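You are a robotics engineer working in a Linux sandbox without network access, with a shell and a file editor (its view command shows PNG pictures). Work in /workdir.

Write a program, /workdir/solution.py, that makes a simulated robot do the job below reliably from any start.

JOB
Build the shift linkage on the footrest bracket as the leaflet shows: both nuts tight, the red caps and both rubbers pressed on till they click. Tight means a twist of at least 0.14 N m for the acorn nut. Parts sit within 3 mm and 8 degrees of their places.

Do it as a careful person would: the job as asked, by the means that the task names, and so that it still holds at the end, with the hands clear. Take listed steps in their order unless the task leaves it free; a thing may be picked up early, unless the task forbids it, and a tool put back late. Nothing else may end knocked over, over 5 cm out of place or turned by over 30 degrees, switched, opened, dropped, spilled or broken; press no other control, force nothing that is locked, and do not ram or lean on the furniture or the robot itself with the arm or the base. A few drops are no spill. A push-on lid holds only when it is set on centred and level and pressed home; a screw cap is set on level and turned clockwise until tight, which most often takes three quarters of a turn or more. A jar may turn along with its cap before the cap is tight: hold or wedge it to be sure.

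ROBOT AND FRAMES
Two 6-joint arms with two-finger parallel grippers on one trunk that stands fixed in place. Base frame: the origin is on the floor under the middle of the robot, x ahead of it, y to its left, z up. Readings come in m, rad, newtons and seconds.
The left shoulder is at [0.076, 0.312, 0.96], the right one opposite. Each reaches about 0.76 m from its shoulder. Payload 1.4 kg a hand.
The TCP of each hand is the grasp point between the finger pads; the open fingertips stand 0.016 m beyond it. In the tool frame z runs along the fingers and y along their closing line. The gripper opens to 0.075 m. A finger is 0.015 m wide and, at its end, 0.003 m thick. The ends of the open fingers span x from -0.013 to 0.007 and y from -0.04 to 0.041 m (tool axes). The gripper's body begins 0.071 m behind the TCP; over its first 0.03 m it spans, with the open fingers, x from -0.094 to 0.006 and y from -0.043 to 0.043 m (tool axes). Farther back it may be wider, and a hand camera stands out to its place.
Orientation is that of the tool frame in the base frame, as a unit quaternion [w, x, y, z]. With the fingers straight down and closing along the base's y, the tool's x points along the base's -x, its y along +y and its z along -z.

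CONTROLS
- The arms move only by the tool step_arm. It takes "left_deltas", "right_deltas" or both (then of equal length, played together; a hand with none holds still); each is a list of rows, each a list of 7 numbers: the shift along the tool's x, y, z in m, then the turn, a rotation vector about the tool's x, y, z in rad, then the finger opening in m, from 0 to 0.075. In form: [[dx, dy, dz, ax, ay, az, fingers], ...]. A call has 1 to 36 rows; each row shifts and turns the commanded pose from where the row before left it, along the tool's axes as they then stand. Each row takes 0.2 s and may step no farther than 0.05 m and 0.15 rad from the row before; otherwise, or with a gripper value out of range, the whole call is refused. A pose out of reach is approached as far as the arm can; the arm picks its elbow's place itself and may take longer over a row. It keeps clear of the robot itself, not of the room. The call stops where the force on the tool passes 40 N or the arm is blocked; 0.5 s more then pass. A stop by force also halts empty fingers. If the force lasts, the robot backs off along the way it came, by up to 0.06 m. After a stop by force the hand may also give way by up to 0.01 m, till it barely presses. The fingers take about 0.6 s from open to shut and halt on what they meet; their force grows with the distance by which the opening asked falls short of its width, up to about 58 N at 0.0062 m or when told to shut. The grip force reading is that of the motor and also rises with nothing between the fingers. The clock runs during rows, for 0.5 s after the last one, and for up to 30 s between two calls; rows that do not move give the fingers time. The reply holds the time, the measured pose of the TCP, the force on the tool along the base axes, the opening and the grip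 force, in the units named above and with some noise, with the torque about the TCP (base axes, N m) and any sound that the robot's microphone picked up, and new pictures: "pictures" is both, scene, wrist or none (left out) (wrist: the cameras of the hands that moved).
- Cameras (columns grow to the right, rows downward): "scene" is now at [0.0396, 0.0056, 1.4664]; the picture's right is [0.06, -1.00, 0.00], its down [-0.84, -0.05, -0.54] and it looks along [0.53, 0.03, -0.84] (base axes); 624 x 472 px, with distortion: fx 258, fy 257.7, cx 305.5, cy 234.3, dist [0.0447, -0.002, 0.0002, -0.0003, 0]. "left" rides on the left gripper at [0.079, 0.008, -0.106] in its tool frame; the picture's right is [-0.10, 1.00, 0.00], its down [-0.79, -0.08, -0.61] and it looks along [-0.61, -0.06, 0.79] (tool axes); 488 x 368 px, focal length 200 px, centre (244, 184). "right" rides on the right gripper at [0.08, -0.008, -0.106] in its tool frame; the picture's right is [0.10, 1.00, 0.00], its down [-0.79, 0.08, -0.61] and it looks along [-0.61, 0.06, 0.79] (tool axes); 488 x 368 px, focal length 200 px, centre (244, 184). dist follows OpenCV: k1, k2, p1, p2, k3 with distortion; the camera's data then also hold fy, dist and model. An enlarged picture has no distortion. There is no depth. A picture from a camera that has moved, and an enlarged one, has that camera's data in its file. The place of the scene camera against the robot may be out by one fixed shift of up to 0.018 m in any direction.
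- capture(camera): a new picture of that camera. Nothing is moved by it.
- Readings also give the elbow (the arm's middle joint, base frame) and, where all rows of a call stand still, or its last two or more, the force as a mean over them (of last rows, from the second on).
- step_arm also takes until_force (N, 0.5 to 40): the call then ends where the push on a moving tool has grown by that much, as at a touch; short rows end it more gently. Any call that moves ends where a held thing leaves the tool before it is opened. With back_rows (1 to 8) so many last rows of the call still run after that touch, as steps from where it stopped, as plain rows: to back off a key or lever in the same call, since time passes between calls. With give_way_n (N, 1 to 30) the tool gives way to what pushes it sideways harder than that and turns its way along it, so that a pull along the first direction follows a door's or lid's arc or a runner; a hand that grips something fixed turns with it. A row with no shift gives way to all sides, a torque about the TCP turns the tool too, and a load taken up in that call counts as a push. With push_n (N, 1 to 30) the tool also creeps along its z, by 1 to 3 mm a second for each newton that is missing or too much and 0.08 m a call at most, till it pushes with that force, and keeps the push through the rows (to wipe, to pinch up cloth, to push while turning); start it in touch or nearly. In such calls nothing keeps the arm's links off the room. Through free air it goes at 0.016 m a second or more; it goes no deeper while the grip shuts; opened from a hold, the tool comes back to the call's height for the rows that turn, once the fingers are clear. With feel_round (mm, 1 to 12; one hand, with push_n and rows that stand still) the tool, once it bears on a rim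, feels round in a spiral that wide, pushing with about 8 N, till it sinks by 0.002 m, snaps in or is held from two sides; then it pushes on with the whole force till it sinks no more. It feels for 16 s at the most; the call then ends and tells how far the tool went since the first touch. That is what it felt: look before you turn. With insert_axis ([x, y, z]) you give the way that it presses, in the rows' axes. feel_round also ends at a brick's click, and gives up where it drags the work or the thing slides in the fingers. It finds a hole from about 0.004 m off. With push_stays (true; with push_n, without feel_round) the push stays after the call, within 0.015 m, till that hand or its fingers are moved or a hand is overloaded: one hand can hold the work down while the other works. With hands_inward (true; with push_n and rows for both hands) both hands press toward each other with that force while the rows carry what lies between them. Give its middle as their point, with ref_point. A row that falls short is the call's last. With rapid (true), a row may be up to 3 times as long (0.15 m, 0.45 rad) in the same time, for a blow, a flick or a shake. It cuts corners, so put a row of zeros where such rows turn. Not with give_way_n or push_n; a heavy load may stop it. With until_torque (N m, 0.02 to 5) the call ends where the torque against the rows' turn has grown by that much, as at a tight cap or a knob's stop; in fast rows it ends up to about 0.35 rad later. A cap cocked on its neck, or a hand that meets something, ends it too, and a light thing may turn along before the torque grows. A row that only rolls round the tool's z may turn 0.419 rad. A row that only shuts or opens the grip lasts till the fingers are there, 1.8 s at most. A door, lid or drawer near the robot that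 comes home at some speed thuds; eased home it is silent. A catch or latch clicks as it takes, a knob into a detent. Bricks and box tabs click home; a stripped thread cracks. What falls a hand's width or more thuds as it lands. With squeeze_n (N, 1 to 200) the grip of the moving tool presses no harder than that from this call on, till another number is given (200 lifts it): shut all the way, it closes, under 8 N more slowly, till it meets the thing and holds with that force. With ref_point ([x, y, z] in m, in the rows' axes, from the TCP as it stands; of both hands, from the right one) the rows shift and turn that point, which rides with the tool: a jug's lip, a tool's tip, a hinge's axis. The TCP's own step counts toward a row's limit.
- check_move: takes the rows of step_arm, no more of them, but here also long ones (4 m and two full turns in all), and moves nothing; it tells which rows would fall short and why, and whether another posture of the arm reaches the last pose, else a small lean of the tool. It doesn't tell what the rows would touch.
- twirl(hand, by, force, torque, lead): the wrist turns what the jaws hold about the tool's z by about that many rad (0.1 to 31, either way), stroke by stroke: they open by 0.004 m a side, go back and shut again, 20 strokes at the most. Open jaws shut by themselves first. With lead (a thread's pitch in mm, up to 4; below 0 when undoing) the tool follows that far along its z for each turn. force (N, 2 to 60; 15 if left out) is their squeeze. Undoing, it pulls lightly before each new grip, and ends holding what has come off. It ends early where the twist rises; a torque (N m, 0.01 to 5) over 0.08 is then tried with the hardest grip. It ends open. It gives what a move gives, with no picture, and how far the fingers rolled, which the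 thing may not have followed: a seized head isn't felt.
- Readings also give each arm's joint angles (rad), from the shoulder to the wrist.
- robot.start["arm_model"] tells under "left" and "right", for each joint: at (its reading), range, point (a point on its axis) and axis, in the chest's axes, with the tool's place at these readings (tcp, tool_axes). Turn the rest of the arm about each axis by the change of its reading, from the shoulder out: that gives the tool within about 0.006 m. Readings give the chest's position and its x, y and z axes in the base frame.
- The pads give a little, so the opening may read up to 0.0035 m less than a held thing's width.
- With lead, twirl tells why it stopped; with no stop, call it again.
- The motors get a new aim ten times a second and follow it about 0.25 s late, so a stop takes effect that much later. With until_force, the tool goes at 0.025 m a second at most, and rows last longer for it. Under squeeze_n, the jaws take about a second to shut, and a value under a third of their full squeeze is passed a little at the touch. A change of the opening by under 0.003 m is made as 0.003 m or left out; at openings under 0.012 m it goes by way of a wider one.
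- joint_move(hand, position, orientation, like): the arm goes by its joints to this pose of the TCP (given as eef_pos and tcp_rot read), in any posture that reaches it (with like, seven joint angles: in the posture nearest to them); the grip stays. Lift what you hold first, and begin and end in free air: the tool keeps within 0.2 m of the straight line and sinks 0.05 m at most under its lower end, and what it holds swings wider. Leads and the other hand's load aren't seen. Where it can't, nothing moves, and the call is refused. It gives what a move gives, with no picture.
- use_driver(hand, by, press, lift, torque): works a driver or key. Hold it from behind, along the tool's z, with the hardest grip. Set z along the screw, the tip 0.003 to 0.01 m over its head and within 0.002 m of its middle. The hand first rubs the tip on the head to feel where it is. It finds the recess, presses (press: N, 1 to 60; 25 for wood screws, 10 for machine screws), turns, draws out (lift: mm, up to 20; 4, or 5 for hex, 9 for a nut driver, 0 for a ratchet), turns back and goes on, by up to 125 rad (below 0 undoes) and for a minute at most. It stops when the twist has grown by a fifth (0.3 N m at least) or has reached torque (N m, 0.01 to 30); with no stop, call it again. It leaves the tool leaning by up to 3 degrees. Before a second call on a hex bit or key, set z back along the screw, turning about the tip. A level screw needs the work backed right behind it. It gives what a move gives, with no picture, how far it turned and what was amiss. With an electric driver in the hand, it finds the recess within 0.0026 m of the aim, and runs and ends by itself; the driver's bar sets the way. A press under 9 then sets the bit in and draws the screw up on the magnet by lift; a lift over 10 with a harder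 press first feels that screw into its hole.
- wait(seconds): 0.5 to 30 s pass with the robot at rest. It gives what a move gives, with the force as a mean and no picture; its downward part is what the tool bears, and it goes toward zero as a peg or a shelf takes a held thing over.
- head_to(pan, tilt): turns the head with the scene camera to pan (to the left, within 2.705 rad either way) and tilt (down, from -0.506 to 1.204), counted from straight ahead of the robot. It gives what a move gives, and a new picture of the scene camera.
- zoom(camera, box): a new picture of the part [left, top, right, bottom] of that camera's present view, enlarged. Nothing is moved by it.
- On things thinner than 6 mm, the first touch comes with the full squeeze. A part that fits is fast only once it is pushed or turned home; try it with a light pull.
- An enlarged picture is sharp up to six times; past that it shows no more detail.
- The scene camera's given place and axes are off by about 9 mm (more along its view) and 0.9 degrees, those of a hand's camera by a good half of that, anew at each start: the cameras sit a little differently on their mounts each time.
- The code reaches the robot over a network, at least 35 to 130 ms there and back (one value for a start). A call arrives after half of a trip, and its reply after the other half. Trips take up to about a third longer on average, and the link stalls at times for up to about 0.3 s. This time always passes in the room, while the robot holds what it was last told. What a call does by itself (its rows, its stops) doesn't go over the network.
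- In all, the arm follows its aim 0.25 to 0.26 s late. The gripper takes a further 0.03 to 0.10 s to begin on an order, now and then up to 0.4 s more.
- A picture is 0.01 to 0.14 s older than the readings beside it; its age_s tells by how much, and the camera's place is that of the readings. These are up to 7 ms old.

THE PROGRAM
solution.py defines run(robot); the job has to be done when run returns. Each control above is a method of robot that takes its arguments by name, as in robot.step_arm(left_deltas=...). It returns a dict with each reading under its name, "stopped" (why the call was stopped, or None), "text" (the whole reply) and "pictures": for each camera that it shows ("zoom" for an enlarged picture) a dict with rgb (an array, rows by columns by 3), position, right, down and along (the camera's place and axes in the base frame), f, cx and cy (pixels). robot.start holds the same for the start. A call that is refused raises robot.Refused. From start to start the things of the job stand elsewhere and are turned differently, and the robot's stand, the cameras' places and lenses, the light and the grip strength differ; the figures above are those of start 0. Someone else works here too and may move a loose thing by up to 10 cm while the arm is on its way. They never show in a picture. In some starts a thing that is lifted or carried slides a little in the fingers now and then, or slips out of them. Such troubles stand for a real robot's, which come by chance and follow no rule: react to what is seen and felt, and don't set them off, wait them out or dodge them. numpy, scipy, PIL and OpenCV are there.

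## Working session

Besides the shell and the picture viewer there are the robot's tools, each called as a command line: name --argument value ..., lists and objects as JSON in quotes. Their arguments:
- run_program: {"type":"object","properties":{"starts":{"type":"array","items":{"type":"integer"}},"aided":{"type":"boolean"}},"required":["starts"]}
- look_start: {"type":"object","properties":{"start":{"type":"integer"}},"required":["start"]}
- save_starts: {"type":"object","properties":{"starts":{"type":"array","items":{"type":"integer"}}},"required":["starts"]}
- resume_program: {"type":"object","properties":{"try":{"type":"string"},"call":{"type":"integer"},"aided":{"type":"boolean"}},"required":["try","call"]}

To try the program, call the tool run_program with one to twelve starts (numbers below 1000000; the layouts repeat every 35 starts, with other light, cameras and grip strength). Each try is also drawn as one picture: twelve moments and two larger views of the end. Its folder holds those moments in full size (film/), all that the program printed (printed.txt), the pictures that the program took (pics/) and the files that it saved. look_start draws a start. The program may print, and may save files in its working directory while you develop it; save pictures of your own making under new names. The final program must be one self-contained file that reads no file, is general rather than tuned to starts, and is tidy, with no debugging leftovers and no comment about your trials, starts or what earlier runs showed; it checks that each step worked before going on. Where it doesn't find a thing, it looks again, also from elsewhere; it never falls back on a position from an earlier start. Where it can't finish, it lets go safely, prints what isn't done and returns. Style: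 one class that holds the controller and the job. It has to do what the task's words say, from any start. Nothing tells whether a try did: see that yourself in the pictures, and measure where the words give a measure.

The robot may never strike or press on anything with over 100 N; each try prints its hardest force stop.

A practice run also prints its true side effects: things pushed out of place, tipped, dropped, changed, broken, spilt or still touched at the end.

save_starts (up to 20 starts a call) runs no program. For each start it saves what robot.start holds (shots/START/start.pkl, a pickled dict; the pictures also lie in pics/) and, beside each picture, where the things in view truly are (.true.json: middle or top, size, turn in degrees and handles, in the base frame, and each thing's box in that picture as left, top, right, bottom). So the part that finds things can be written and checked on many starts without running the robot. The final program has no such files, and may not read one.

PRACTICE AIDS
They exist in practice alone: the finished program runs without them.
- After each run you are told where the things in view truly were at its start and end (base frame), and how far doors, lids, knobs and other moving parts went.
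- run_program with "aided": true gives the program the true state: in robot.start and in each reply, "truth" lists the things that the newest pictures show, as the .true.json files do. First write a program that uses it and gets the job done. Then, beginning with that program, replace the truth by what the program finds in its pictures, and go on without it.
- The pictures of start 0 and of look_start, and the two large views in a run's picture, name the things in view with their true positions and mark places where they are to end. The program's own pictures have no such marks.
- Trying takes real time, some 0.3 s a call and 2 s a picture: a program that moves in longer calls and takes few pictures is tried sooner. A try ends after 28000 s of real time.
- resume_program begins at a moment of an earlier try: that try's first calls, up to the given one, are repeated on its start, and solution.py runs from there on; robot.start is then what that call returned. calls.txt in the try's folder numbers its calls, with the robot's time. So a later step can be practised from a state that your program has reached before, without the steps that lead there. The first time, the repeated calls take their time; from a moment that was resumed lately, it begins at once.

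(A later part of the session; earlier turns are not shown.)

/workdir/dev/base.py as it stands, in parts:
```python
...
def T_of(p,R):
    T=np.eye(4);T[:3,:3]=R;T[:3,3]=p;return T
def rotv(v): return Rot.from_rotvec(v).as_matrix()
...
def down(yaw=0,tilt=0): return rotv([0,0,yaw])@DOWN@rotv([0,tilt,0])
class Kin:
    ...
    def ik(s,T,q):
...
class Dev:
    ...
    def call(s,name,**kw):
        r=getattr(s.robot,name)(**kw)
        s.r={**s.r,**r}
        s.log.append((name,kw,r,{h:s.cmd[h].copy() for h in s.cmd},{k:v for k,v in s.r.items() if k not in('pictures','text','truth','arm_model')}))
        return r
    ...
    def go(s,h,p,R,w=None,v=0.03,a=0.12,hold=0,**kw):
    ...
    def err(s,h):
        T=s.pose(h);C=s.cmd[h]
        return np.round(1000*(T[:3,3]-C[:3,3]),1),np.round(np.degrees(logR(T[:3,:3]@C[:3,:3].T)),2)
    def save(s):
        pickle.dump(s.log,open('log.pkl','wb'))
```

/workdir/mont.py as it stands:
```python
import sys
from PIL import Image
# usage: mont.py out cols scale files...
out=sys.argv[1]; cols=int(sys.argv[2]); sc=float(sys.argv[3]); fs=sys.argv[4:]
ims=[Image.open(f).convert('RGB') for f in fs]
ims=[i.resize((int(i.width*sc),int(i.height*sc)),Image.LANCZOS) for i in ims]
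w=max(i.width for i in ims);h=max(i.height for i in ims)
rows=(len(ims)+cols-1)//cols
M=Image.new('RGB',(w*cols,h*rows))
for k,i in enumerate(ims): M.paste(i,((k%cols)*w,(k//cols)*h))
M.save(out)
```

```bash
cd /workdir; d=$(ls -d runs/*|tail -1); ls $d $d/pics; cat $d/printed.txt
```

```text
runs/003_start0:
calls.txt
film
film.png
log.pkl
pics
printed.txt
solution.py

runs/003_start0/pics:
000_left.json
000_left.png
000_right.json
000_right.png
000_scene.json
000_scene.png
114_left.json
114_left.png
116_zoom.json
116_zoom.png
117_left.json
117_left.png
117_scene.json
117_scene.png
118_zoom.json
118_zoom.png
119_left.json
119_left.png
120_zoom.json
120_zoom.png
121_left.json
121_left.png
122_zoom.json
122_zoom.png
123_zoom.json
123_zoom.png
/workdir/runs/003_start0 True
a 2.6 err [-2.5  1.3  1.2] [ 0.07  0.45 -0.06] F [-1.8, 1.2, -0.8] [0.0, 0.0, -0.02] q [ 0.161  0.457  1.496  1.196  1.571 -0.141]
time_s: 2.6
left_eef_pos: [0.3975, 0.2513, 0.9212]
left_tcp_rot: [-0.004, 0.15, 0.989, 0.0]
left_ft_force: [-1.8, 1.2, -0.8]
left_torque: [0.0, 0.0, -0.02]
left_width: 0.0751
left_grip_force: 0.1
left_joint angles: [0.161, 0.457, 0.0, 1.496, 1.196, 1.571, -0.141]
left_elbow: [0.195, 0.2778, 1.1971]
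right_eef_pos: [0.2688, -0.4536, 1.0141]
right_tcp_rot: [0.002, 0.002, 1.0, -0.01]
right_ft_force: [-0.6, 0.2, 0.1]
right_torque: [0.01, 0.0, -0.03]
right_width: 0.0751
right_grip_force: 0.0
right_joint angles: [-0.539, 0.086, 0.0, 1.6, 1.443, 1.587, -0.536]
right_elbow: [0.097, -0.322, 1.2231]
left joints allow a turn about the tool's z of: [1.92, -2.269]
chest position: [0.0001, 0.0002, 0.9601]
chest axes: [[1.0, 0.0, 0.0], [0.0, 1.0, 0.0], [0.0, 0.0, 1.0]]
head pan, tilt: [0.065, 1.005]
wait 4.2 err [-2.3  0.9  1.3] [-0.06  0.36 -0.19] F [-1.5, 0.1, -0.2] [-0.01, 0.0, 0.01] q [ 0.162  0.456  1.496  1.194  1.571 -0.141]
zero 5.4 err [-2.2  0.8  1.3] [-0.06  0.36 -0.19] F [-1.0, 0.6, -0.3] [-0.04, 0.01, -0.03] q [ 0.162  0.456  1.496  1.194  1.571 -0.141]
0 [0.401 0.25  0.92 ] [0.399, 0.2502, 0.9211] [-2.   0.2  1.1] [-0.08  0.24 -0.19] [-0.7, 0.1, -0.6]
0 [0.402 0.25  0.92 ] [0.4005, 0.2504, 0.9209] [-1.5  0.4  0.9] [-0.08  0.24 -0.06] [-0.8, 0.4, -0.2]
0 [0.403 0.25  0.92 ] [0.4012, 0.2503, 0.9208] [-1.8  0.3  0.8] [-0.1   0.13 -0.17] [-0.3, -0.6, 0.0]
0 [0.404 0.25  0.92 ] [0.4032, 0.2502, 0.9203] [-0.8  0.2  0.3] [-0.1   0.13 -0.17] [-0.9, 0.5, -0.9]
0 [0.405 0.25  0.92 ] [0.4048, 0.2492, 0.9208] [-0.2 -0.8  0.8] [-0.03 -0.23 -0.19] [2.7, -1.2, 0.6]
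0 [0.406 0.25  0.92 ] [0.4049, 0.25, 0.9208] [-1.1  0.   0.8] [-0.02 -0.11 -0.06] [-1.0, 0.4, -1.0]
0 [0.407 0.25  0.92 ] [0.4064, 0.2501, 0.9208] [-0.6  0.1  0.8] [-0.03 -0.23 -0.06] [-1.9, -0.5, -0.7]
0 [0.408 0.25  0.92 ] [0.4075, 0.2497, 0.921] [-0.5 -0.3  1. ] [-0.03 -0.23 -0.06] [-1.9, 0.1, 0.2]
0 [0.407 0.25  0.92 ] [0.4076, 0.2498, 0.921] [ 0.6 -0.2  1. ] [-0.03 -0.23 -0.06] [-0.5, -0.5, -0.1]
0 [0.406 0.25  0.92 ] [0.4075, 0.2497, 0.9209] [ 1.5 -0.3  0.9] [-0.03 -0.23 -0.06] [-0.7, -0.3, 0.0]
0 [0.405 0.25  0.92 ] [0.4052, 0.2496, 0.9192] [ 0.2 -0.4 -0.8] [ 0.03  0.23 -0.06] [1.5, 0.5, -0.2]
0 [0.404 0.25  0.92 ] [0.4042, 0.25, 0.9188] [ 0.2  0.  -1.2] [ 0.05  0.34 -0.06] [1.3, 0.2, -0.8]
0 [0.403 0.25  0.92 ] [0.4028, 0.2496, 0.9187] [-0.2 -0.4 -1.3] [ 0.05  0.34 -0.19] [0.9, -0.2, 0.8]
0 [0.402 0.25  0.92 ] [0.4017, 0.2503, 0.9186] [-0.3  0.3 -1.4] [ 0.05  0.34 -0.06] [2.6, -0.4, 0.4]
0 [0.401 0.25  0.92 ] [0.4006, 0.2501, 0.9192] [-0.4  0.1 -0.8] [ 0.05  0.34 -0.06] [0.2, -0.5, -0.4]
0 [0.4  0.25 0.92] [0.4006, 0.2501, 0.9191] [ 0.6  0.1 -0.9] [ 0.05  0.34 -0.06] [1.9, 0.4, -1.0]
0 [0.399 0.25  0.92 ] [0.399, 0.2499, 0.9193] [ 0.  -0.1 -0.7] [ 0.03  0.23 -0.06] [2.7, -0.6, 0.0]
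0 [0.398 0.25  0.92 ] [0.3979, 0.25, 0.919] [-0.1  0.  -1. ] [ 0.05  0.34 -0.06] [0.6, -0.6, -0.1]
0 [0.397 0.25  0.92 ] [0.3969, 0.2506, 0.9187] [-0.1  0.6 -1.3] [ 0.05  0.34 -0.06] [-0.4, -0.8, 0.1]
0 [0.396 0.25  0.92 ] [0.3957, 0.2507, 0.9186] [-0.3  0.7 -1.4] [ 0.05  0.34 -0.06] [1.7, 0.0, 1.2]
0 [0.395 0.25  0.92 ] [0.3946, 0.2503, 0.9191] [-0.4  0.3 -0.9] [ 0.05  0.34 -0.06] [1.0, -0.5, 0.8]
0 [0.394 0.25  0.92 ] [0.3936, 0.2507, 0.9189] [-0.4  0.7 -1.1] [ 0.05  0.34 -0.06] [0.7, 0.3, -0.6]
0 [0.393 0.25  0.92 ] [0.3928, 0.2504, 0.9187] [-0.2  0.4 -1.3] [ 0.05  0.34 -0.06] [1.4, 0.1, 0.1]
0 [0.392 0.25  0.92 ] [0.3918, 0.2505, 0.9187] [-0.2  0.5 -1.3] [ 0.05  0.34 -0.06] [0.7, 0.7, 0.6]
0 [0.393 0.25  0.92 ] [0.3918, 0.2506, 0.9187] [-1.2  0.6 -1.3] [ 0.05  0.34 -0.06] [-0.2, -0.4, -0.4]
0 [0.394 0.25  0.92 ] [0.3923, 0.2505, 0.9192] [-1.7  0.5 -0.8] [ 0.03  0.23 -0.06] [-0.4, -0.1, 0.3]
0 [0.395 0.25  0.92 ] [0.3935, 0.2503, 0.9199] [-1.5  0.3 -0.1] [ 0.    0.   -0.06] [-1.3, 0.3, 0.5]
0 [0.396 0.25  0.92 ] [0.3952, 0.25, 0.9204] [-0.8  0.   0.4] [-0.03 -0.23 -0.06] [-1.1, 0.3, 0.5]
0 [0.397 0.25  0.92 ] [0.396, 0.2504, 0.9212] [-1.   0.4  1.2] [-0.03 -0.23 -0.06] [-1.2, -0.4, -0.4]
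0 [0.398 0.25  0.92 ] [0.397, 0.2502, 0.9204] [-1.   0.2  0.4] [-0.03 -0.23 -0.06] [-1.9, 0.6, -0.7]
0 [0.399 0.25  0.92 ] [0.3978, 0.2495, 0.9201] [-1.2 -0.5  0.1] [-0.02 -0.11 -0.06] [-2.1, 0.2, -0.3]
0 [0.4  0.25 0.92] [0.3993, 0.2495, 0.9208] [-0.7 -0.5  0.8] [-0.03 -0.23 -0.06] [-1.5, 1.4, 0.0]
1 [0.4   0.251 0.92 ] [0.3994, 0.25, 0.9207] [-0.6 -1.   0.7] [-0.05 -0.34 -0.06] [-2.7, 0.7, -0.2]
1 [0.4   0.252 0.92 ] [0.3998, 0.2512, 0.9207] [-0.2 -0.8  0.7] [-0.05 -0.34 -0.06] [-1.1, 0.5, -0.7]
1 [0.4   0.253 0.92 ] [0.3995, 0.2517, 0.921] [-0.5 -1.3  1. ] [-0.03 -0.23  0.05] [0.2, -0.3, -0.3]
1 [0.4   0.254 0.92 ] [0.3997, 0.2527, 0.9208] [-0.3 -1.3  0.8] [-0.05 -0.34  0.05] [-0.1, -0.2, -0.1]
1 [0.4   0.255 0.92 ] [0.3998, 0.2533, 0.9207] [-0.2 -1.7  0.7] [-0.05 -0.34  0.05] [-0.1, -0.9, 0.1]
1 [0.4   0.256 0.92 ] [0.4, 0.2549, 0.9207] [ 0.  -1.1  0.7] [-0.03 -0.23 -0.06] [-0.3, 0.2, 0.0]
1 [0.4   0.257 0.92 ] [0.4001, 0.2557, 0.9208] [ 0.1 -1.3  0.8] [-0.03 -0.23 -0.06] [-1.1, -0.9, -0.2]
1 [0.4   0.258 0.92 ] [0.4002, 0.2566, 0.921] [ 0.2 -1.4  1. ] [-0.03 -0.23 -0.06] [-0.2, -0.3, 0.3]
1 [0.4   0.257 0.92 ] [0.4002, 0.2566, 0.921] [ 0.2 -0.4  1. ] [-0.03 -0.23 -0.06] [-0.1, 0.6, 0.9]
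1 [0.4   0.256 0.92 ] [0.4, 0.2559, 0.9207] [ 0.  -0.1  0.7] [-0.03 -0.23 -0.06] [-0.3, -0.6, 0.4]
1 [0.4   0.255 0.92 ] [0.3999, 0.2554, 0.9207] [-0.1  0.4  0.7] [-0.16 -0.32 -0.06] [0.8, 0.1, 0.4]
1 [0.4   0.254 0.92 ] [0.3997, 0.255, 0.921] [-0.3  1.   1. ] [-0.03 -0.23 -0.19] [-1.7, 0.4, -1.8]
1 [0.4   0.253 0.92 ] [0.3997, 0.2541, 0.9209] [-0.3  1.1  0.9] [-0.03 -0.23 -0.19] [-0.4, 0.2, 0.1]
1 [0.4   0.252 0.92 ] [0.3997, 0.2529, 0.9207] [-0.3  0.9  0.7] [-0.03 -0.23 -0.19] [-0.7, 0.1, 0.1]
1 [0.4   0.251 0.92 ] [0.3995, 0.2521, 0.9206] [-0.5  1.1  0.6] [-0.03 -0.23 -0.19] [-1.2, -0.6, 0.0]
1 [0.4  0.25 0.92] [0.3993, 0.251, 0.9206] [-0.7  1.   0.6] [-0.03 -0.23 -0.19] [-0.4, 1.0, -0.7]
1 [0.4   0.249 0.92 ] [0.3993, 0.2502, 0.9207] [-0.7  1.2  0.7] [-0.03 -0.23 -0.19] [-0.6, 0.4, -0.6]
1 [0.4   0.248 0.92 ] [0.3991, 0.2489, 0.9207] [-0.9  0.9  0.7] [-0.02 -0.11 -0.06] [-2.5, 1.2, -0.7]
1 [0.4   0.247 0.92 ] [0.3995, 0.248, 0.9202] [-0.5  1.   0.2] [-0.03 -0.23 -0.06] [-0.4, 0.1, -0.9]
1 [0.4   0.246 0.92 ] [0.3992, 0.2472, 0.9205] [-0.8  1.2  0.5] [-0.03 -0.23 -0.06] [-1.3, 0.9, -0.6]
1 [0.4   0.245 0.92 ] [0.3992, 0.2461, 0.9205] [-0.8  1.1  0.5] [-0.03 -0.23 -0.06] [-1.3, 1.1, -1.0]
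1 [0.4   0.244 0.92 ] [0.3993, 0.2443, 0.9209] [-0.7  0.3  0.9] [-0.16 -0.32 -0.19] [-1.0, 1.2, 0.6]
1 [0.4   0.243 0.92 ] [0.3997, 0.2432, 0.9213] [-0.3  0.2  1.3] [-0.16 -0.32 -0.19] [-2.8, 0.4, -0.3]
1 [0.4   0.242 0.92 ] [0.3996, 0.2426, 0.9208] [-0.4  0.6  0.8] [-0.16 -0.32 -0.19] [0.4, 0.3, 0.4]
1 [0.4   0.243 0.92 ] [0.3994, 0.2431, 0.921] [-0.6  0.1  1. ] [-0.03 -0.23 -0.06] [-0.9, 0.1, -1.4]
1 [0.4   0.244 0.92 ] [0.3999, 0.2436, 0.9209] [-0.1 -0.4  0.9] [-0.03 -0.23 -0.06] [-0.2, 0.2, 0.3]
1 [0.4   0.245 0.92 ] [0.3999, 0.2439, 0.9208] [-0.1 -1.1  0.8] [-0.03 -0.23 -0.06] [-0.4, -0.2, -1.0]
1 [0.4   0.246 0.92 ] [0.3998, 0.2449, 0.9208] [-0.2 -1.1  0.8] [-0.03 -0.23 -0.06] [0.2, 0.1, 0.8]
1 [0.4   0.247 0.92 ] [0.4002, 0.2459, 0.9208] [ 0.2 -1.1  0.8] [-0.03 -0.23 -0.06] [0.6, -0.4, -0.7]
1 [0.4   0.248 0.92 ] [0.4005, 0.2472, 0.9208] [ 0.5 -0.8  0.8] [-0.03 -0.23 -0.06] [0.0, 0.3, 0.6]
1 [0.4   0.249 0.92 ] [0.4006, 0.2483, 0.9208] [ 0.6 -0.7  0.8] [-0.03 -0.23  0.05] [0.1, 0.1, 0.1]
1 [0.4  0.25 0.92] [0.4, 0.2488, 0.9203] [ 0.  -1.2  0.3] [-0.02 -0.11  0.05] [1.4, -0.3, -0.1]
2 [0.4   0.25  0.921] [0.3998, 0.2488, 0.9204] [-0.2 -1.2 -0.6] [0.   0.   0.05] [-1.2, -0.3, 0.1]
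2 [0.4   0.25  0.922] [0.3992, 0.2491, 0.9206] [-0.8 -0.9 -1.4] [-0.1   0.13  0.05] [-0.8, 0.0, -0.3]
2 [0.4   0.25  0.923] [0.3993, 0.2491, 0.9205] [-0.7 -0.9 -2.5] [0.02 0.11 0.05] [-0.4, -0.2, -0.2]
2 [0.4   0.25  0.924] [0.3991, 0.2488, 0.9219] [-0.9 -1.2 -2.1] [-0.08  0.24 -0.06] [-0.8, 0.3, 0.3]
2 [0.4   0.25  0.925] [0.3994, 0.2492, 0.9232] [-0.6 -0.8 -1.8] [-0.1   0.13 -0.06] [-0.9, -0.4, -0.3]
2 [0.4   0.25  0.926] [0.399, 0.2494, 0.9242] [-1.  -0.6 -1.8] [ 0.05  0.34 -0.06] [-2.8, 0.6, -0.8]
2 [0.4   0.25  0.927] [0.399, 0.2489, 0.9248] [-1.  -1.1 -2.2] [ 0.05  0.34 -0.06] [-1.5, 0.7, -1.3]
2 [0.4   0.25  0.928] [0.399, 0.2496, 0.9251] [-1.  -0.4 -2.9] [ 0.05  0.34 -0.06] [-0.7, 0.4, -0.8]
2 [0.4   0.25  0.927] [0.3995, 0.2488, 0.9257] [-0.5 -1.2 -1.3] [-0.1   0.13 -0.06] [0.6, -0.4, 0.1]
2 [0.4   0.25  0.926] [0.3995, 0.2492, 0.9255] [-0.5 -0.8 -0.5] [-0.08  0.24 -0.06] [1.5, -0.6, 1.0]
2 [0.4   0.25  0.925] [0.3995, 0.2494, 0.9251] [-0.5 -0.6  0.1] [-0.08  0.24 -0.06] [0.7, 0.1, 1.2]
2 [0.4   0.25  0.924] [0.3991, 0.2495, 0.9246] [-0.9 -0.5  0.6] [-0.08  0.24 -0.06] [0.6, -0.4, 0.7]
2 [0.4   0.25  0.923] [0.3998, 0.2492, 0.9242] [-0.2 -0.8  1.2] [-0.1   0.13 -0.06] [0.5, -0.3, -0.1]
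2 [0.4   0.25  0.922] [0.3991, 0.2494, 0.9224] [-0.9 -0.6  0.4] [-0.1   0.13 -0.06] [1.1, 0.4, 0.5]
2 [0.4   0.25  0.921] [0.3995, 0.2491, 0.9223] [-0.5 -0.9  1.3] [ 0.    0.   -0.06] [0.3, 0.0, 1.0]
2 [0.4  0.25 0.92] [0.3996, 0.249, 0.9212] [-0.4 -1.   1.2] [ 0.    0.   -0.06] [1.4, -0.5, 0.8]
2 [0.4   0.25  0.919] [0.4003, 0.2489, 0.9207] [ 0.3 -1.1  1.7] [-0.03 -0.23 -0.06] [0.8, 0.2, 0.3]
2 [0.4   0.25  0.918] [0.4003, 0.2492, 0.9206] [ 0.3 -0.8  2.6] [-0.02 -0.11 -0.06] [0.9, -0.4, 0.4]
2 [0.4   0.25  0.917] [0.4006, 0.2492, 0.9195] [ 0.6 -0.8  2.5] [-0.05 -0.34 -0.06] [0.6, 0.5, 0.5]
2 [0.4   0.25  0.916] [0.3997, 0.2489, 0.9178] [-0.3 -1.1  1.8] [-0.02 -0.11 -0.06] [-0.9, -0.4, 0.4]
2 [0.4   0.25  0.915] [0.3998, 0.2492, 0.9178] [-0.2 -0.8  2.8] [-0.02 -0.11  0.05] [-0.2, 0.4, -0.4]
2 [0.4   0.25  0.914] [0.4, 0.2494, 0.9164] [ 0.  -0.6  2.4] [-0.03 -0.23  0.05] [0.4, -1.2, 0.3]
2 [0.4   0.25  0.913] [0.4001, 0.2491, 0.9154] [ 0.1 -0.9  2.4] [-0.05 -0.34 -0.06] [0.5, -0.5, 0.3]
2 [0.4   0.25  0.912] [0.4001, 0.2493, 0.9155] [ 0.1 -0.7  3.5] [-0.05 -0.34 -0.06] [-0.3, -0.1, 0.8]
2 [0.4   0.25  0.913] [0.4, 0.2493, 0.9154] [ 0.  -0.7  2.4] [-0.05 -0.34 -0.06] [0.4, 0.0, 0.0]
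2 [0.4   0.25  0.914] [0.4, 0.2492, 0.9156] [ 0.  -0.8  1.6] [-0.05 -0.34 -0.06] [0.0, 0.0, 0.7]
2 [0.4   0.25  0.915] [0.4, 0.2491, 0.9155] [ 0.  -0.9  0.5] [-0.05 -0.34 -0.06] [-0.1, 0.4, 0.4]
2 [0.4   0.25  0.916] [0.3996, 0.2494, 0.9156] [-0.4 -0.6 -0.4] [-0.03 -0.23 -0.06] [0.0, -0.2, -1.0]
2 [0.4   0.25  0.917] [0.3992, 0.2493, 0.9157] [-0.8 -0.7 -1.3] [-0.02 -0.11 -0.06] [-0.6, 0.8, 0.1]
2 [0.4   0.25  0.918] [0.3999, 0.2494, 0.9176] [-0.1 -0.6 -0.4] [-0.02 -0.11 -0.06] [-0.7, 0.7, -0.4]
2 [0.4   0.25  0.919] [0.3995, 0.2494, 0.9178] [-0.5 -0.6 -1.2] [-0.02 -0.11 -0.06] [-1.1, 0.6, -0.9]
2 [0.4  0.25 0.92] [0.3996, 0.2497, 0.9188] [-0.4 -0.3 -1.2] [ 0.    0.   -0.06] [-1.4, -0.2, -0.4]
t 45.78880977630615
b 84.0 err [-1.7  0.5  0.6] [-0.05  0.34 -0.17] F [-3.4, 1.9, -1.6] [0.02, 0.01, -0.03] q [ 0.401  0.644  1.271  1.031  1.567 -0.002]
c 85.2 err [-2.3  0.8  1.2] [-0.04  0.45 -0.06] F [-1.1, 0.2, 0.0] [-0.03, 0.03, 0.02] q [0.403 0.768 1.22  0.96  1.567 0.002]
c 87.5 err [-0.1  0.5  1.3] [-0.01 -0.02 -0.15] F [-1.0, 0.6, -0.7] [0.02, -0.01, 0.0] q [0.403 0.768 1.22  0.951 1.571 0.002]
c 89.4 err [-0.2  0.4  1.3] [-0.14 -0.11 -0.16] F [-0.2, 0.6, -0.3] [0.02, 0.01, 0.0] q [0.403 0.768 1.22  0.951 1.569 0.002]
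t 51.569716930389404
```

```bash
cd /workdir; p=runs/003_start0/pics; python3 mont.py tmp/a.png 3 1 $p/114_left.png $p/116_zoom.png $p/117_left.png $p/117_scene.png $p/118_zoom.png $p/119_left.png $p/120_zoom.png $p/122_zoom.png $p/123_zoom.png; cat $p/12[23]_zoom.json
```

```text
{"position": [0.3914, 0.1674, 0.9506], "right": [0.4777, 0.8784, 0.0177], "down": [0.567, -0.3236, 0.7574], "along": [0.6711, -0.3518, -0.6527], "f": 603.5, "cx": 244.0, "cy": 193.0, "age_s": 0.017}{"position": [0.3914, 0.1674, 0.9506], "right": [0.4777, 0.8784, 0.0177], "down": [0.567, -0.3236, 0.7574], "along": [0.6711, -0.3518, -0.6527], "f": 1189.2, "cx": 244.0, "cy": 201.8, "age_s": 0.04}
```

View /workdir/tmp/a.png

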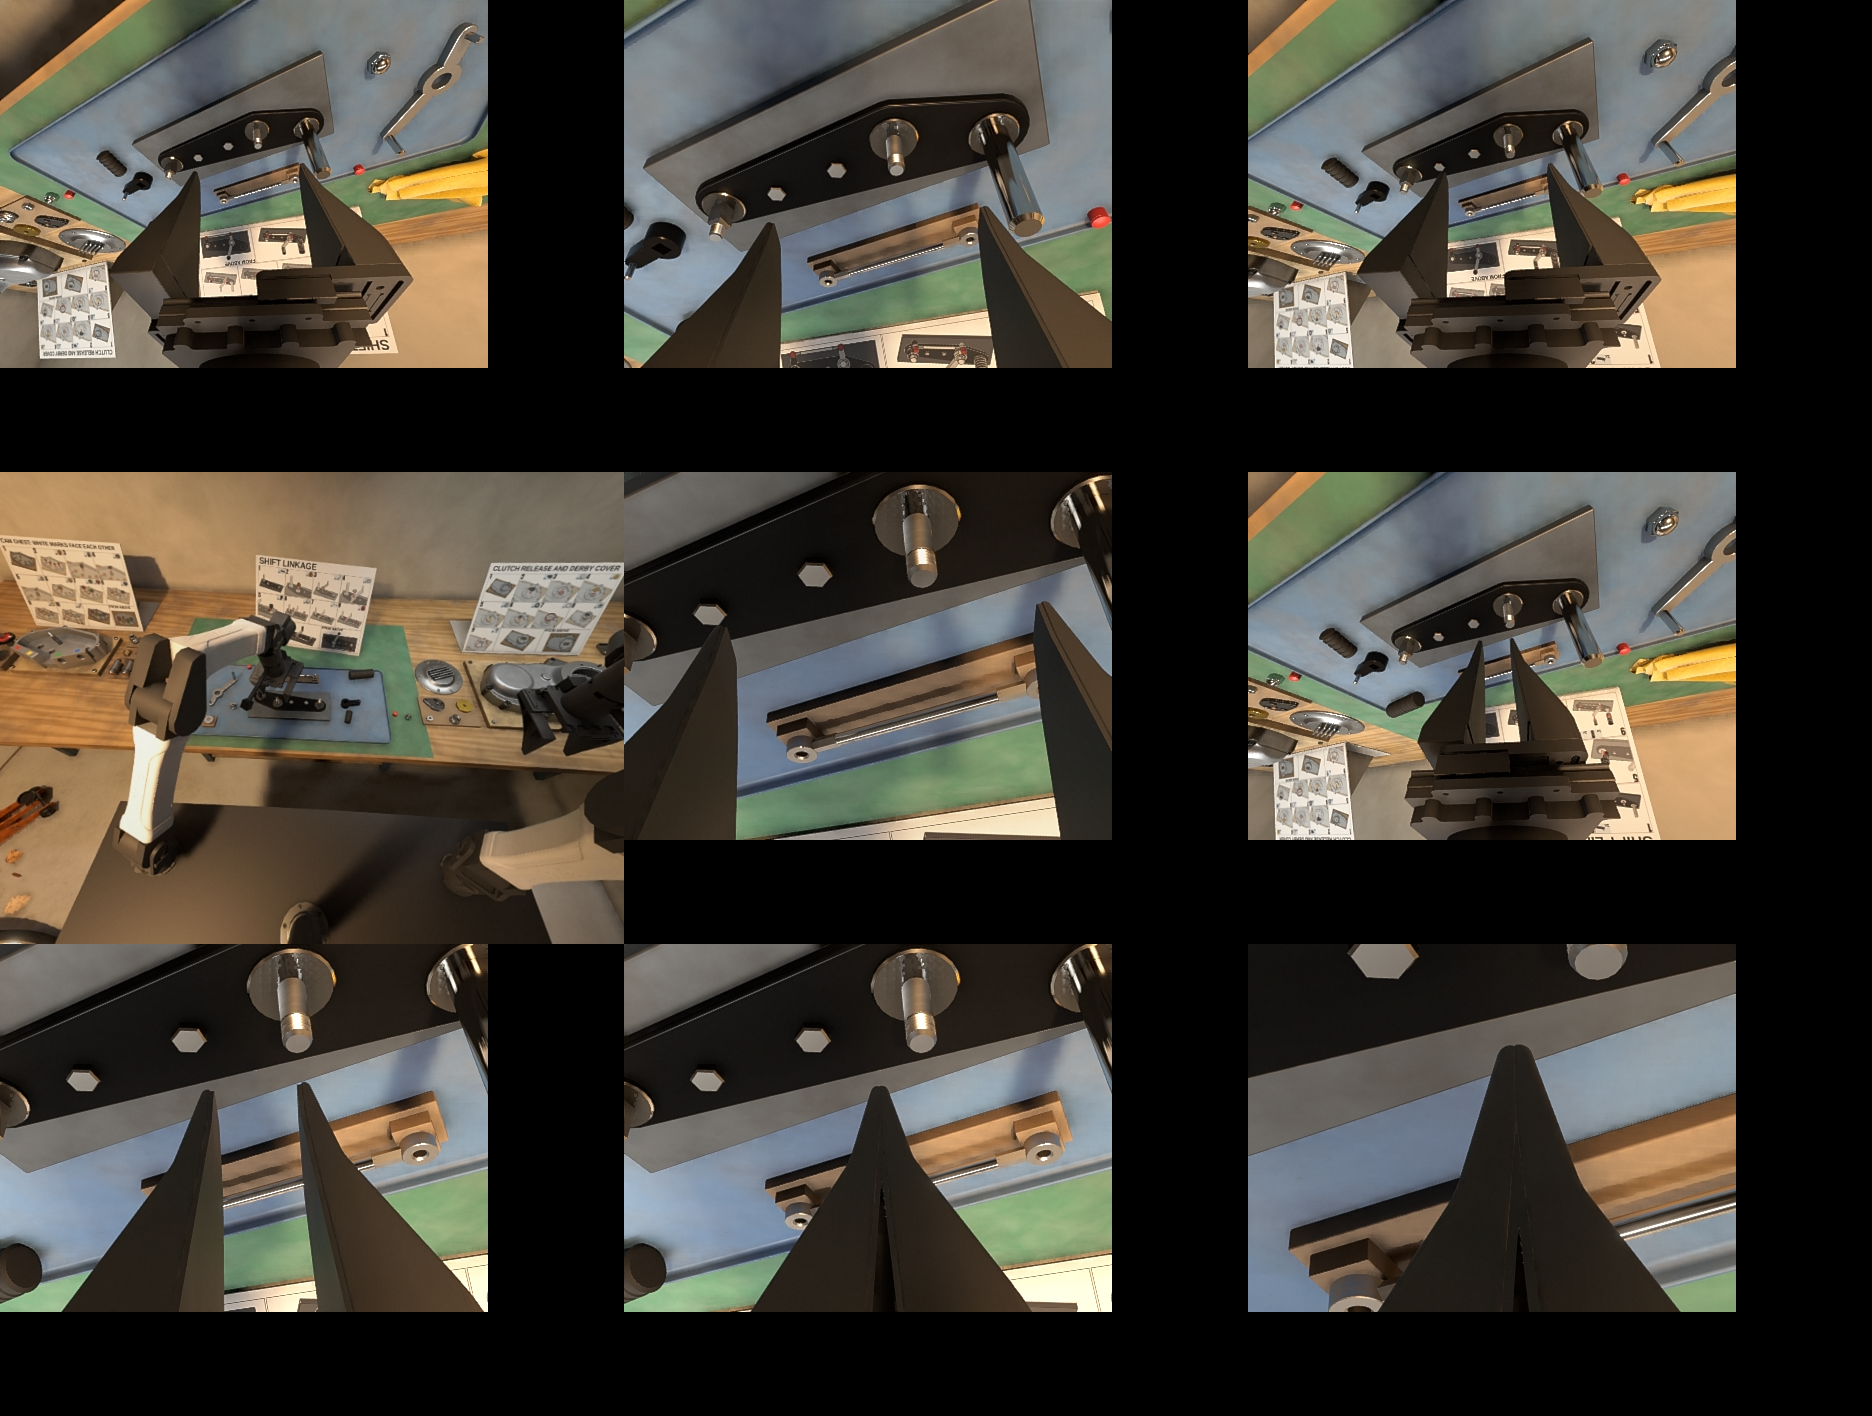

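View /workdir/runs/003_start0/film.png

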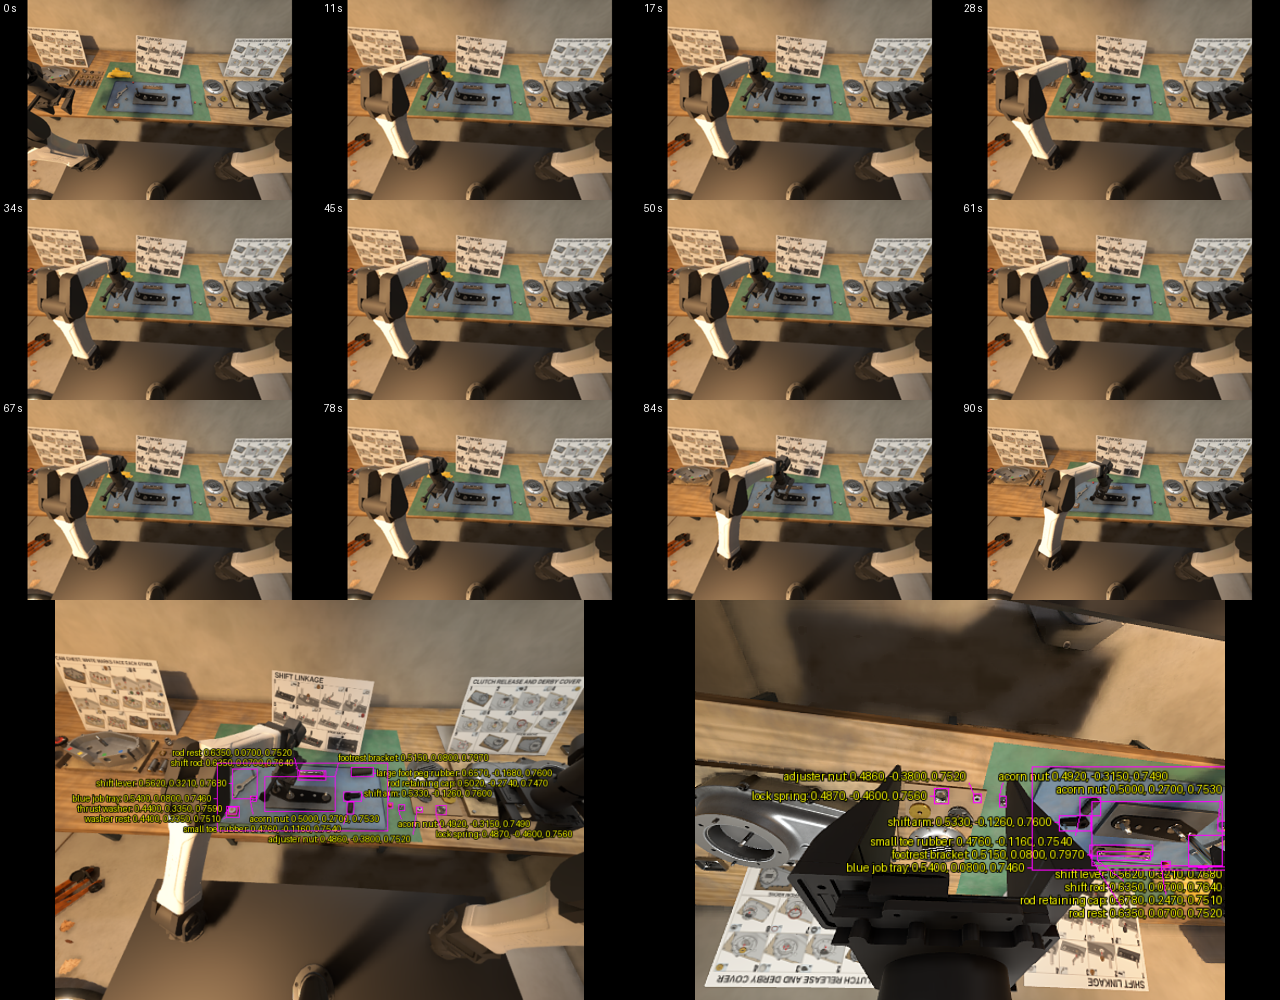

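```bash
cd /workdir; python3 - <<'E'
import json,glob
seen={}
for f in glob.glob('shots/*/pics/*.true.json'):
    for t in json.load(open(f))['things']:
        seen.setdefault(t['name'],[]).append(t)
for k,v in seen.items():
    print(k,len(v),set(tuple(t['size']) for t in v), v[0]['foot_top_z'], set(v[0].keys())-{'name','centre','size','yaw','tilt','foot_top_z','box'})
E
cat > dev/e2.py <<'E'
def run(robot):
    d=Dev(robot)
    rng=np.random.default_rng(1)
    def box(c,z): 
        w,h=244/z,184/z
        x=np.clip(c[0],w,488-w);y=np.clip(c[1],h,368-h)
        return [float(x-w),float(y-h),float(x+w),float(y+h)]
    def proj(p,X):
        v=np.array(X)-p['position'];z=v@p['along'];return p['cx']+p['f']*(v@p['right'])/z,p['cy']+p['f']*(v@p['down'])/z
    for h,sg in(('left',1),('right',-1)):
        home=d.cmd[h].copy()
        n=0
        while n<22:
            p=np.array([rng.uniform(0.40,0.58),0.08+rng.uniform(-0.16,0.16),rng.uniform(0.90,0.97)])
            az=np.arctan2(p[1]-sg*0.3,p[0]-0.06)
            R=down(az+rng.uniform(-1.3,1.3),rng.uniform(-0.35,0.25))@rotv([rng.uniform(-.3,.3),0,0])
            q,e=d.kin[h].ik(T_of(p,R),d.q(h))
            if e>1e-4 or q[2]>2.7 or q[2]<0.3: continue
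            n+=1
            r=d.go(h,p,R,v=0.04,a=0.14,hold=2,pictures='wrist')
            print(h,n,np.round(p,3),*d.err(h),np.round(q,2),d.q(h))
            c=proj(r['pictures'][h],[0.515,0.08,0.77])
            d.call('zoom',camera=h,box=box(c,2))
        d.go(h,home[:3,3],home[:3,:3])
    d.save()
E
cat dev/base.py dev/e2.py > solution.py
```

```text
pivot bushing 60 {(0.028, 0.027, 0.016)} [0.744, 0.76] set()
shift lever 60 {(0.056, 0.136, 0.048)} [0.744, 0.792] set()
thrust washer 60 {(0.028, 0.027, 0.003)} [0.758, 0.761] set()
shift arm 60 {(0.032, 0.069, 0.033)} [0.744, 0.777] set()
shift rod 60 {(0.158, 0.017, 0.008)} [0.76, 0.768] set()
acorn nut 117 {(0.019, 0.022, 0.019)} [0.744, 0.763] set()
rod retaining cap 108 {(0.015, 0.015, 0.014)} [0.744, 0.758] set()
small toe rubber 60 {(0.022, 0.021, 0.043)} [0.744, 0.765] set()
large foot peg rubber 60 {(0.034, 0.032, 0.087)} [0.74, 0.772] set()
footrest bracket 39 {(0.27, 0.11, 0.106)} [0.744, 0.85] set()
blue job tray 39 {(0.66, 0.3, 0.012)} [0.74, 0.752] set()
washer rest 48 {(0.04, 0.04, 0.014)} [0.744, 0.758] set()
adjuster nut 60 {(0.017, 0.02, 0.009)} [0.748, 0.757] set()
rod rest 12 {(0.17, 0.035, 0.016)} [0.744, 0.76] set()
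lock spring 36 {(0.032, 0.03, 0.017)} [0.748, 0.765] set()
release parts board 30 {(0.18, 0.11, 0.02)} [0.74, 0.76] set()
inner release ramp 24 {(0.07, 0.05, 0.008)} [0.748, 0.756] set()
outer release ramp 21 {(0.05, 0.05, 0.008)} [0.748, 0.756] set()
tappet 3 {(0.019, 0.019, 0.066)} [0.758, 0.777] set()
```

run_program --starts '[0]'

```text
start 0: the program ran to its end; ended at 130 s after 90 calls; force stops 0; side effects: none; picture: runs/004_start0/film.png
truly, at the start (base frame, m): pivot bushing middle [0.426, 0.427, 0.748], turned 52.0 degrees; shift lever middle [0.562, 0.321, 0.768], turned -105.0 degrees; thrust washer middle [0.44, 0.335, 0.759], turned -90.0 degrees; shift arm middle [0.533, -0.126, 0.76], turned 9.0 degrees; shift rod middle [0.635, 0.07, 0.764], turned -90.0 degrees; acorn nut middle [0.5, 0.27, 0.753], turned -90.0 degrees; acorn nut middle [0.492, -0.315, 0.749], turned 164.0 degrees; rod retaining cap middle [0.678, 0.247, 0.751], turned 144.0 degrees; rod retaining cap middle [0.502, -0.274, 0.747], turned 4.0 degrees; small toe rubber middle [0.476, -0.116, 0.754], turned -101.0 degrees; large foot peg rubber middle [0.657, -0.168, 0.76], turned -170.0 degrees; lock spring middle [0.487, -0.46, 0.756], turned -90.0 degrees; washer rest middle [0.44, 0.335, 0.751], turned -90.0 degrees; adjuster nut middle [0.486, -0.38, 0.752], turned -90.0 degrees; release parts board middle [0.523, -0.45, 0.75], turned -90.0 degrees; outer release ramp middle [0.543, -0.505, 0.752], turned -90.0 degrees
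truly, at the end (base frame, m): pivot bushing middle [0.426, 0.427, 0.748], turned 52.0 degrees; shift lever middle [0.562, 0.321, 0.768], turned -105.0 degrees; thrust washer middle [0.44, 0.335, 0.759], turned -90.0 degrees; shift arm middle [0.533, -0.126, 0.76], turned 9.0 degrees; shift rod middle [0.635, 0.07, 0.764], turned -90.0 degrees; acorn nut middle [0.5, 0.27, 0.753], turned -90.0 degrees; acorn nut middle [0.492, -0.315, 0.749], turned 164.0 degrees; rod retaining cap middle [0.678, 0.247, 0.751], turned 144.0 degrees; rod retaining cap middle [0.502, -0.274, 0.747], turned 4.0 degrees; small toe rubber middle [0.476, -0.116, 0.754], turned -101.0 degrees; large foot peg rubber middle [0.657, -0.168, 0.76], turned -170.0 degrees; washer rest middle [0.44, 0.335, 0.751], turned -90.0 degrees; lock spring middle [0.487, -0.46, 0.756], turned -90.0 degrees; adjuster nut middle [0.486, -0.38, 0.752], turned -90.0 degrees; release parts board middle [0.523, -0.45, 0.75], turned -90.0 degrees; outer release ramp middle [0.543, -0.505, 0.752], turned -90.0 degrees
 [-0.9  1.8 -1.4] [0.13 0.23 0.69] [0.66 0.76 0.94 1.39 1.79 0.67] [0.66  0.766 0.932 1.393 1.791 0.667]
right 6 [ 0.479 -0.065  0.917] [-0.1 -0.9  2. ] [-0.57 -0.22  0.01] [0.43 0.75 1.05 1.08 1.48 0.64] [0.429 0.749 1.045 1.091 1.494 0.642]
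right 7 [ 0.408 -0.006  0.939] [-0.3  1.1 -2.3] [ 0.39  0.39 -0.32] [0.66 0.69 1.05 1.16 1.49 0.15] [0.656 0.695 1.052 1.152 1.482 0.157]
right 8 [ 0.478 -0.023  0.903] [-1.9  1.1  4.7] [ 0.27 -0.36 -0.13] [ 0.6   0.83  0.96  1.07  1.45 -0.65] [ 0.602  0.813  0.967  1.066  1.452 -0.649]
right 9 [ 0.405 -0.035  0.921] [-0.3  2.4 -1.5] [-0.07  0.11  0.53] [0.59 0.71 1.09 1.22 1.49 0.35] [0.593 0.723 1.075 1.222 1.487 0.351]
right 10 [ 0.455 -0.069  0.966] [-1.   1.  -0.8] [0.01 0.5  0.02] [ 0.63  0.7   0.94  1.28  1.7  -0.56] [ 0.627  0.712  0.922  1.292  1.691 -0.559]
right 11 [ 0.427 -0.047  0.925] [-0.4  0.5  1.7] [0.36 0.13 0.21] [0.65 0.73 1.04 1.26 1.89 0.79] [0.651 0.726 1.033 1.262 1.883 0.791]
right 12 [0.441 0.07  0.924] [-2.3 -3.4  1.7] [-0.38  0.13  0.12] [0.71 0.9  0.76 1.14 1.57 0.9 ] [0.705 0.888 0.782 1.143 1.576 0.897]
right 13 [ 0.419 -0.061  0.922] [-0.2  2.5 -0.9] [0.22 0.33 0.62] [0.55 0.73 1.04 1.35 1.69 1.03] [0.552 0.747 1.021 1.358 1.688 1.021]
right 14 [0.415 0.067 0.939] [-0.7 -1.5  2.5] [ 0.03 -0.06 -0.18] [ 0.85  0.87  0.75  1.17  1.7  -0.11] [ 0.852  0.864  0.75   1.178  1.695 -0.11 ]
right 15 [0.445 0.004 0.901] [-1.7  0.2  2.3] [-0.22 -0.21  0.06] [ 0.63  1.06  0.52  1.5   1.23 -1.09] [ 0.632  1.054  0.525  1.501  1.232 -1.086]
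right 16 [ 0.41  -0.07   0.907] [-0.2  1.9 -0.2] [0.48 0.11 0.63] [0.61 0.52 1.45 0.96 1.81 0.65] [0.616 0.518 1.447 0.953 1.805 0.644]
right 17 [ 0.422 -0.072  0.942] [-1.8  0.5 -1.1] [0.01 0.23 0.64] [0.58 0.52 1.3  1.15 1.85 1.17] [0.578 0.517 1.311 1.147 1.843 1.166]
right 18 [ 0.433 -0.064  0.944] [-1.5 -0.4  2.6] [-0.06 -0.31  0.05] [0.48 0.82 0.82 1.42 1.44 0.41] [0.478 0.803 0.84  1.417 1.449 0.412]
right 19 [ 0.508 -0.052  0.947] [-0.8 -1.6 -1.9] [-0.16  0.51 -0.24] [ 0.55  0.75  0.94  1.05  1.55 -0.65] [ 0.546  0.759  0.932  1.065  1.545 -0.653]
right 20 [ 0.479 -0.057  0.908] [-2.  -0.3 -2.6] [-0.21  0.3   0.49] [0.42 0.95 0.74 1.3  1.38 0.52] [0.417 0.949 0.75  1.304 1.382 0.511]
right 21 [ 0.424 -0.033  0.907] [-1.5 -0.1 -0.2] [ 0.23  0.83 -0.16] [0.7  0.62 1.31 0.92 1.78 0.11] [0.696 0.62  1.3   0.935 1.772 0.119]
right 22 [ 0.425 -0.071  0.968] [-1.9  0.8 -1.6] [-0.11  0.45  0.81] [0.58 0.58 1.11 1.33 1.86 1.22] [0.581 0.574 1.115 1.323 1.859 1.206]
```

```bash
cd /workdir; p=runs/004_start0/pics; python3 mont.py tmp/a.png 4 1 $(ls $p/*zoom.png | sed -n '1~3p' | head -16)
```

```text
(no output)
```

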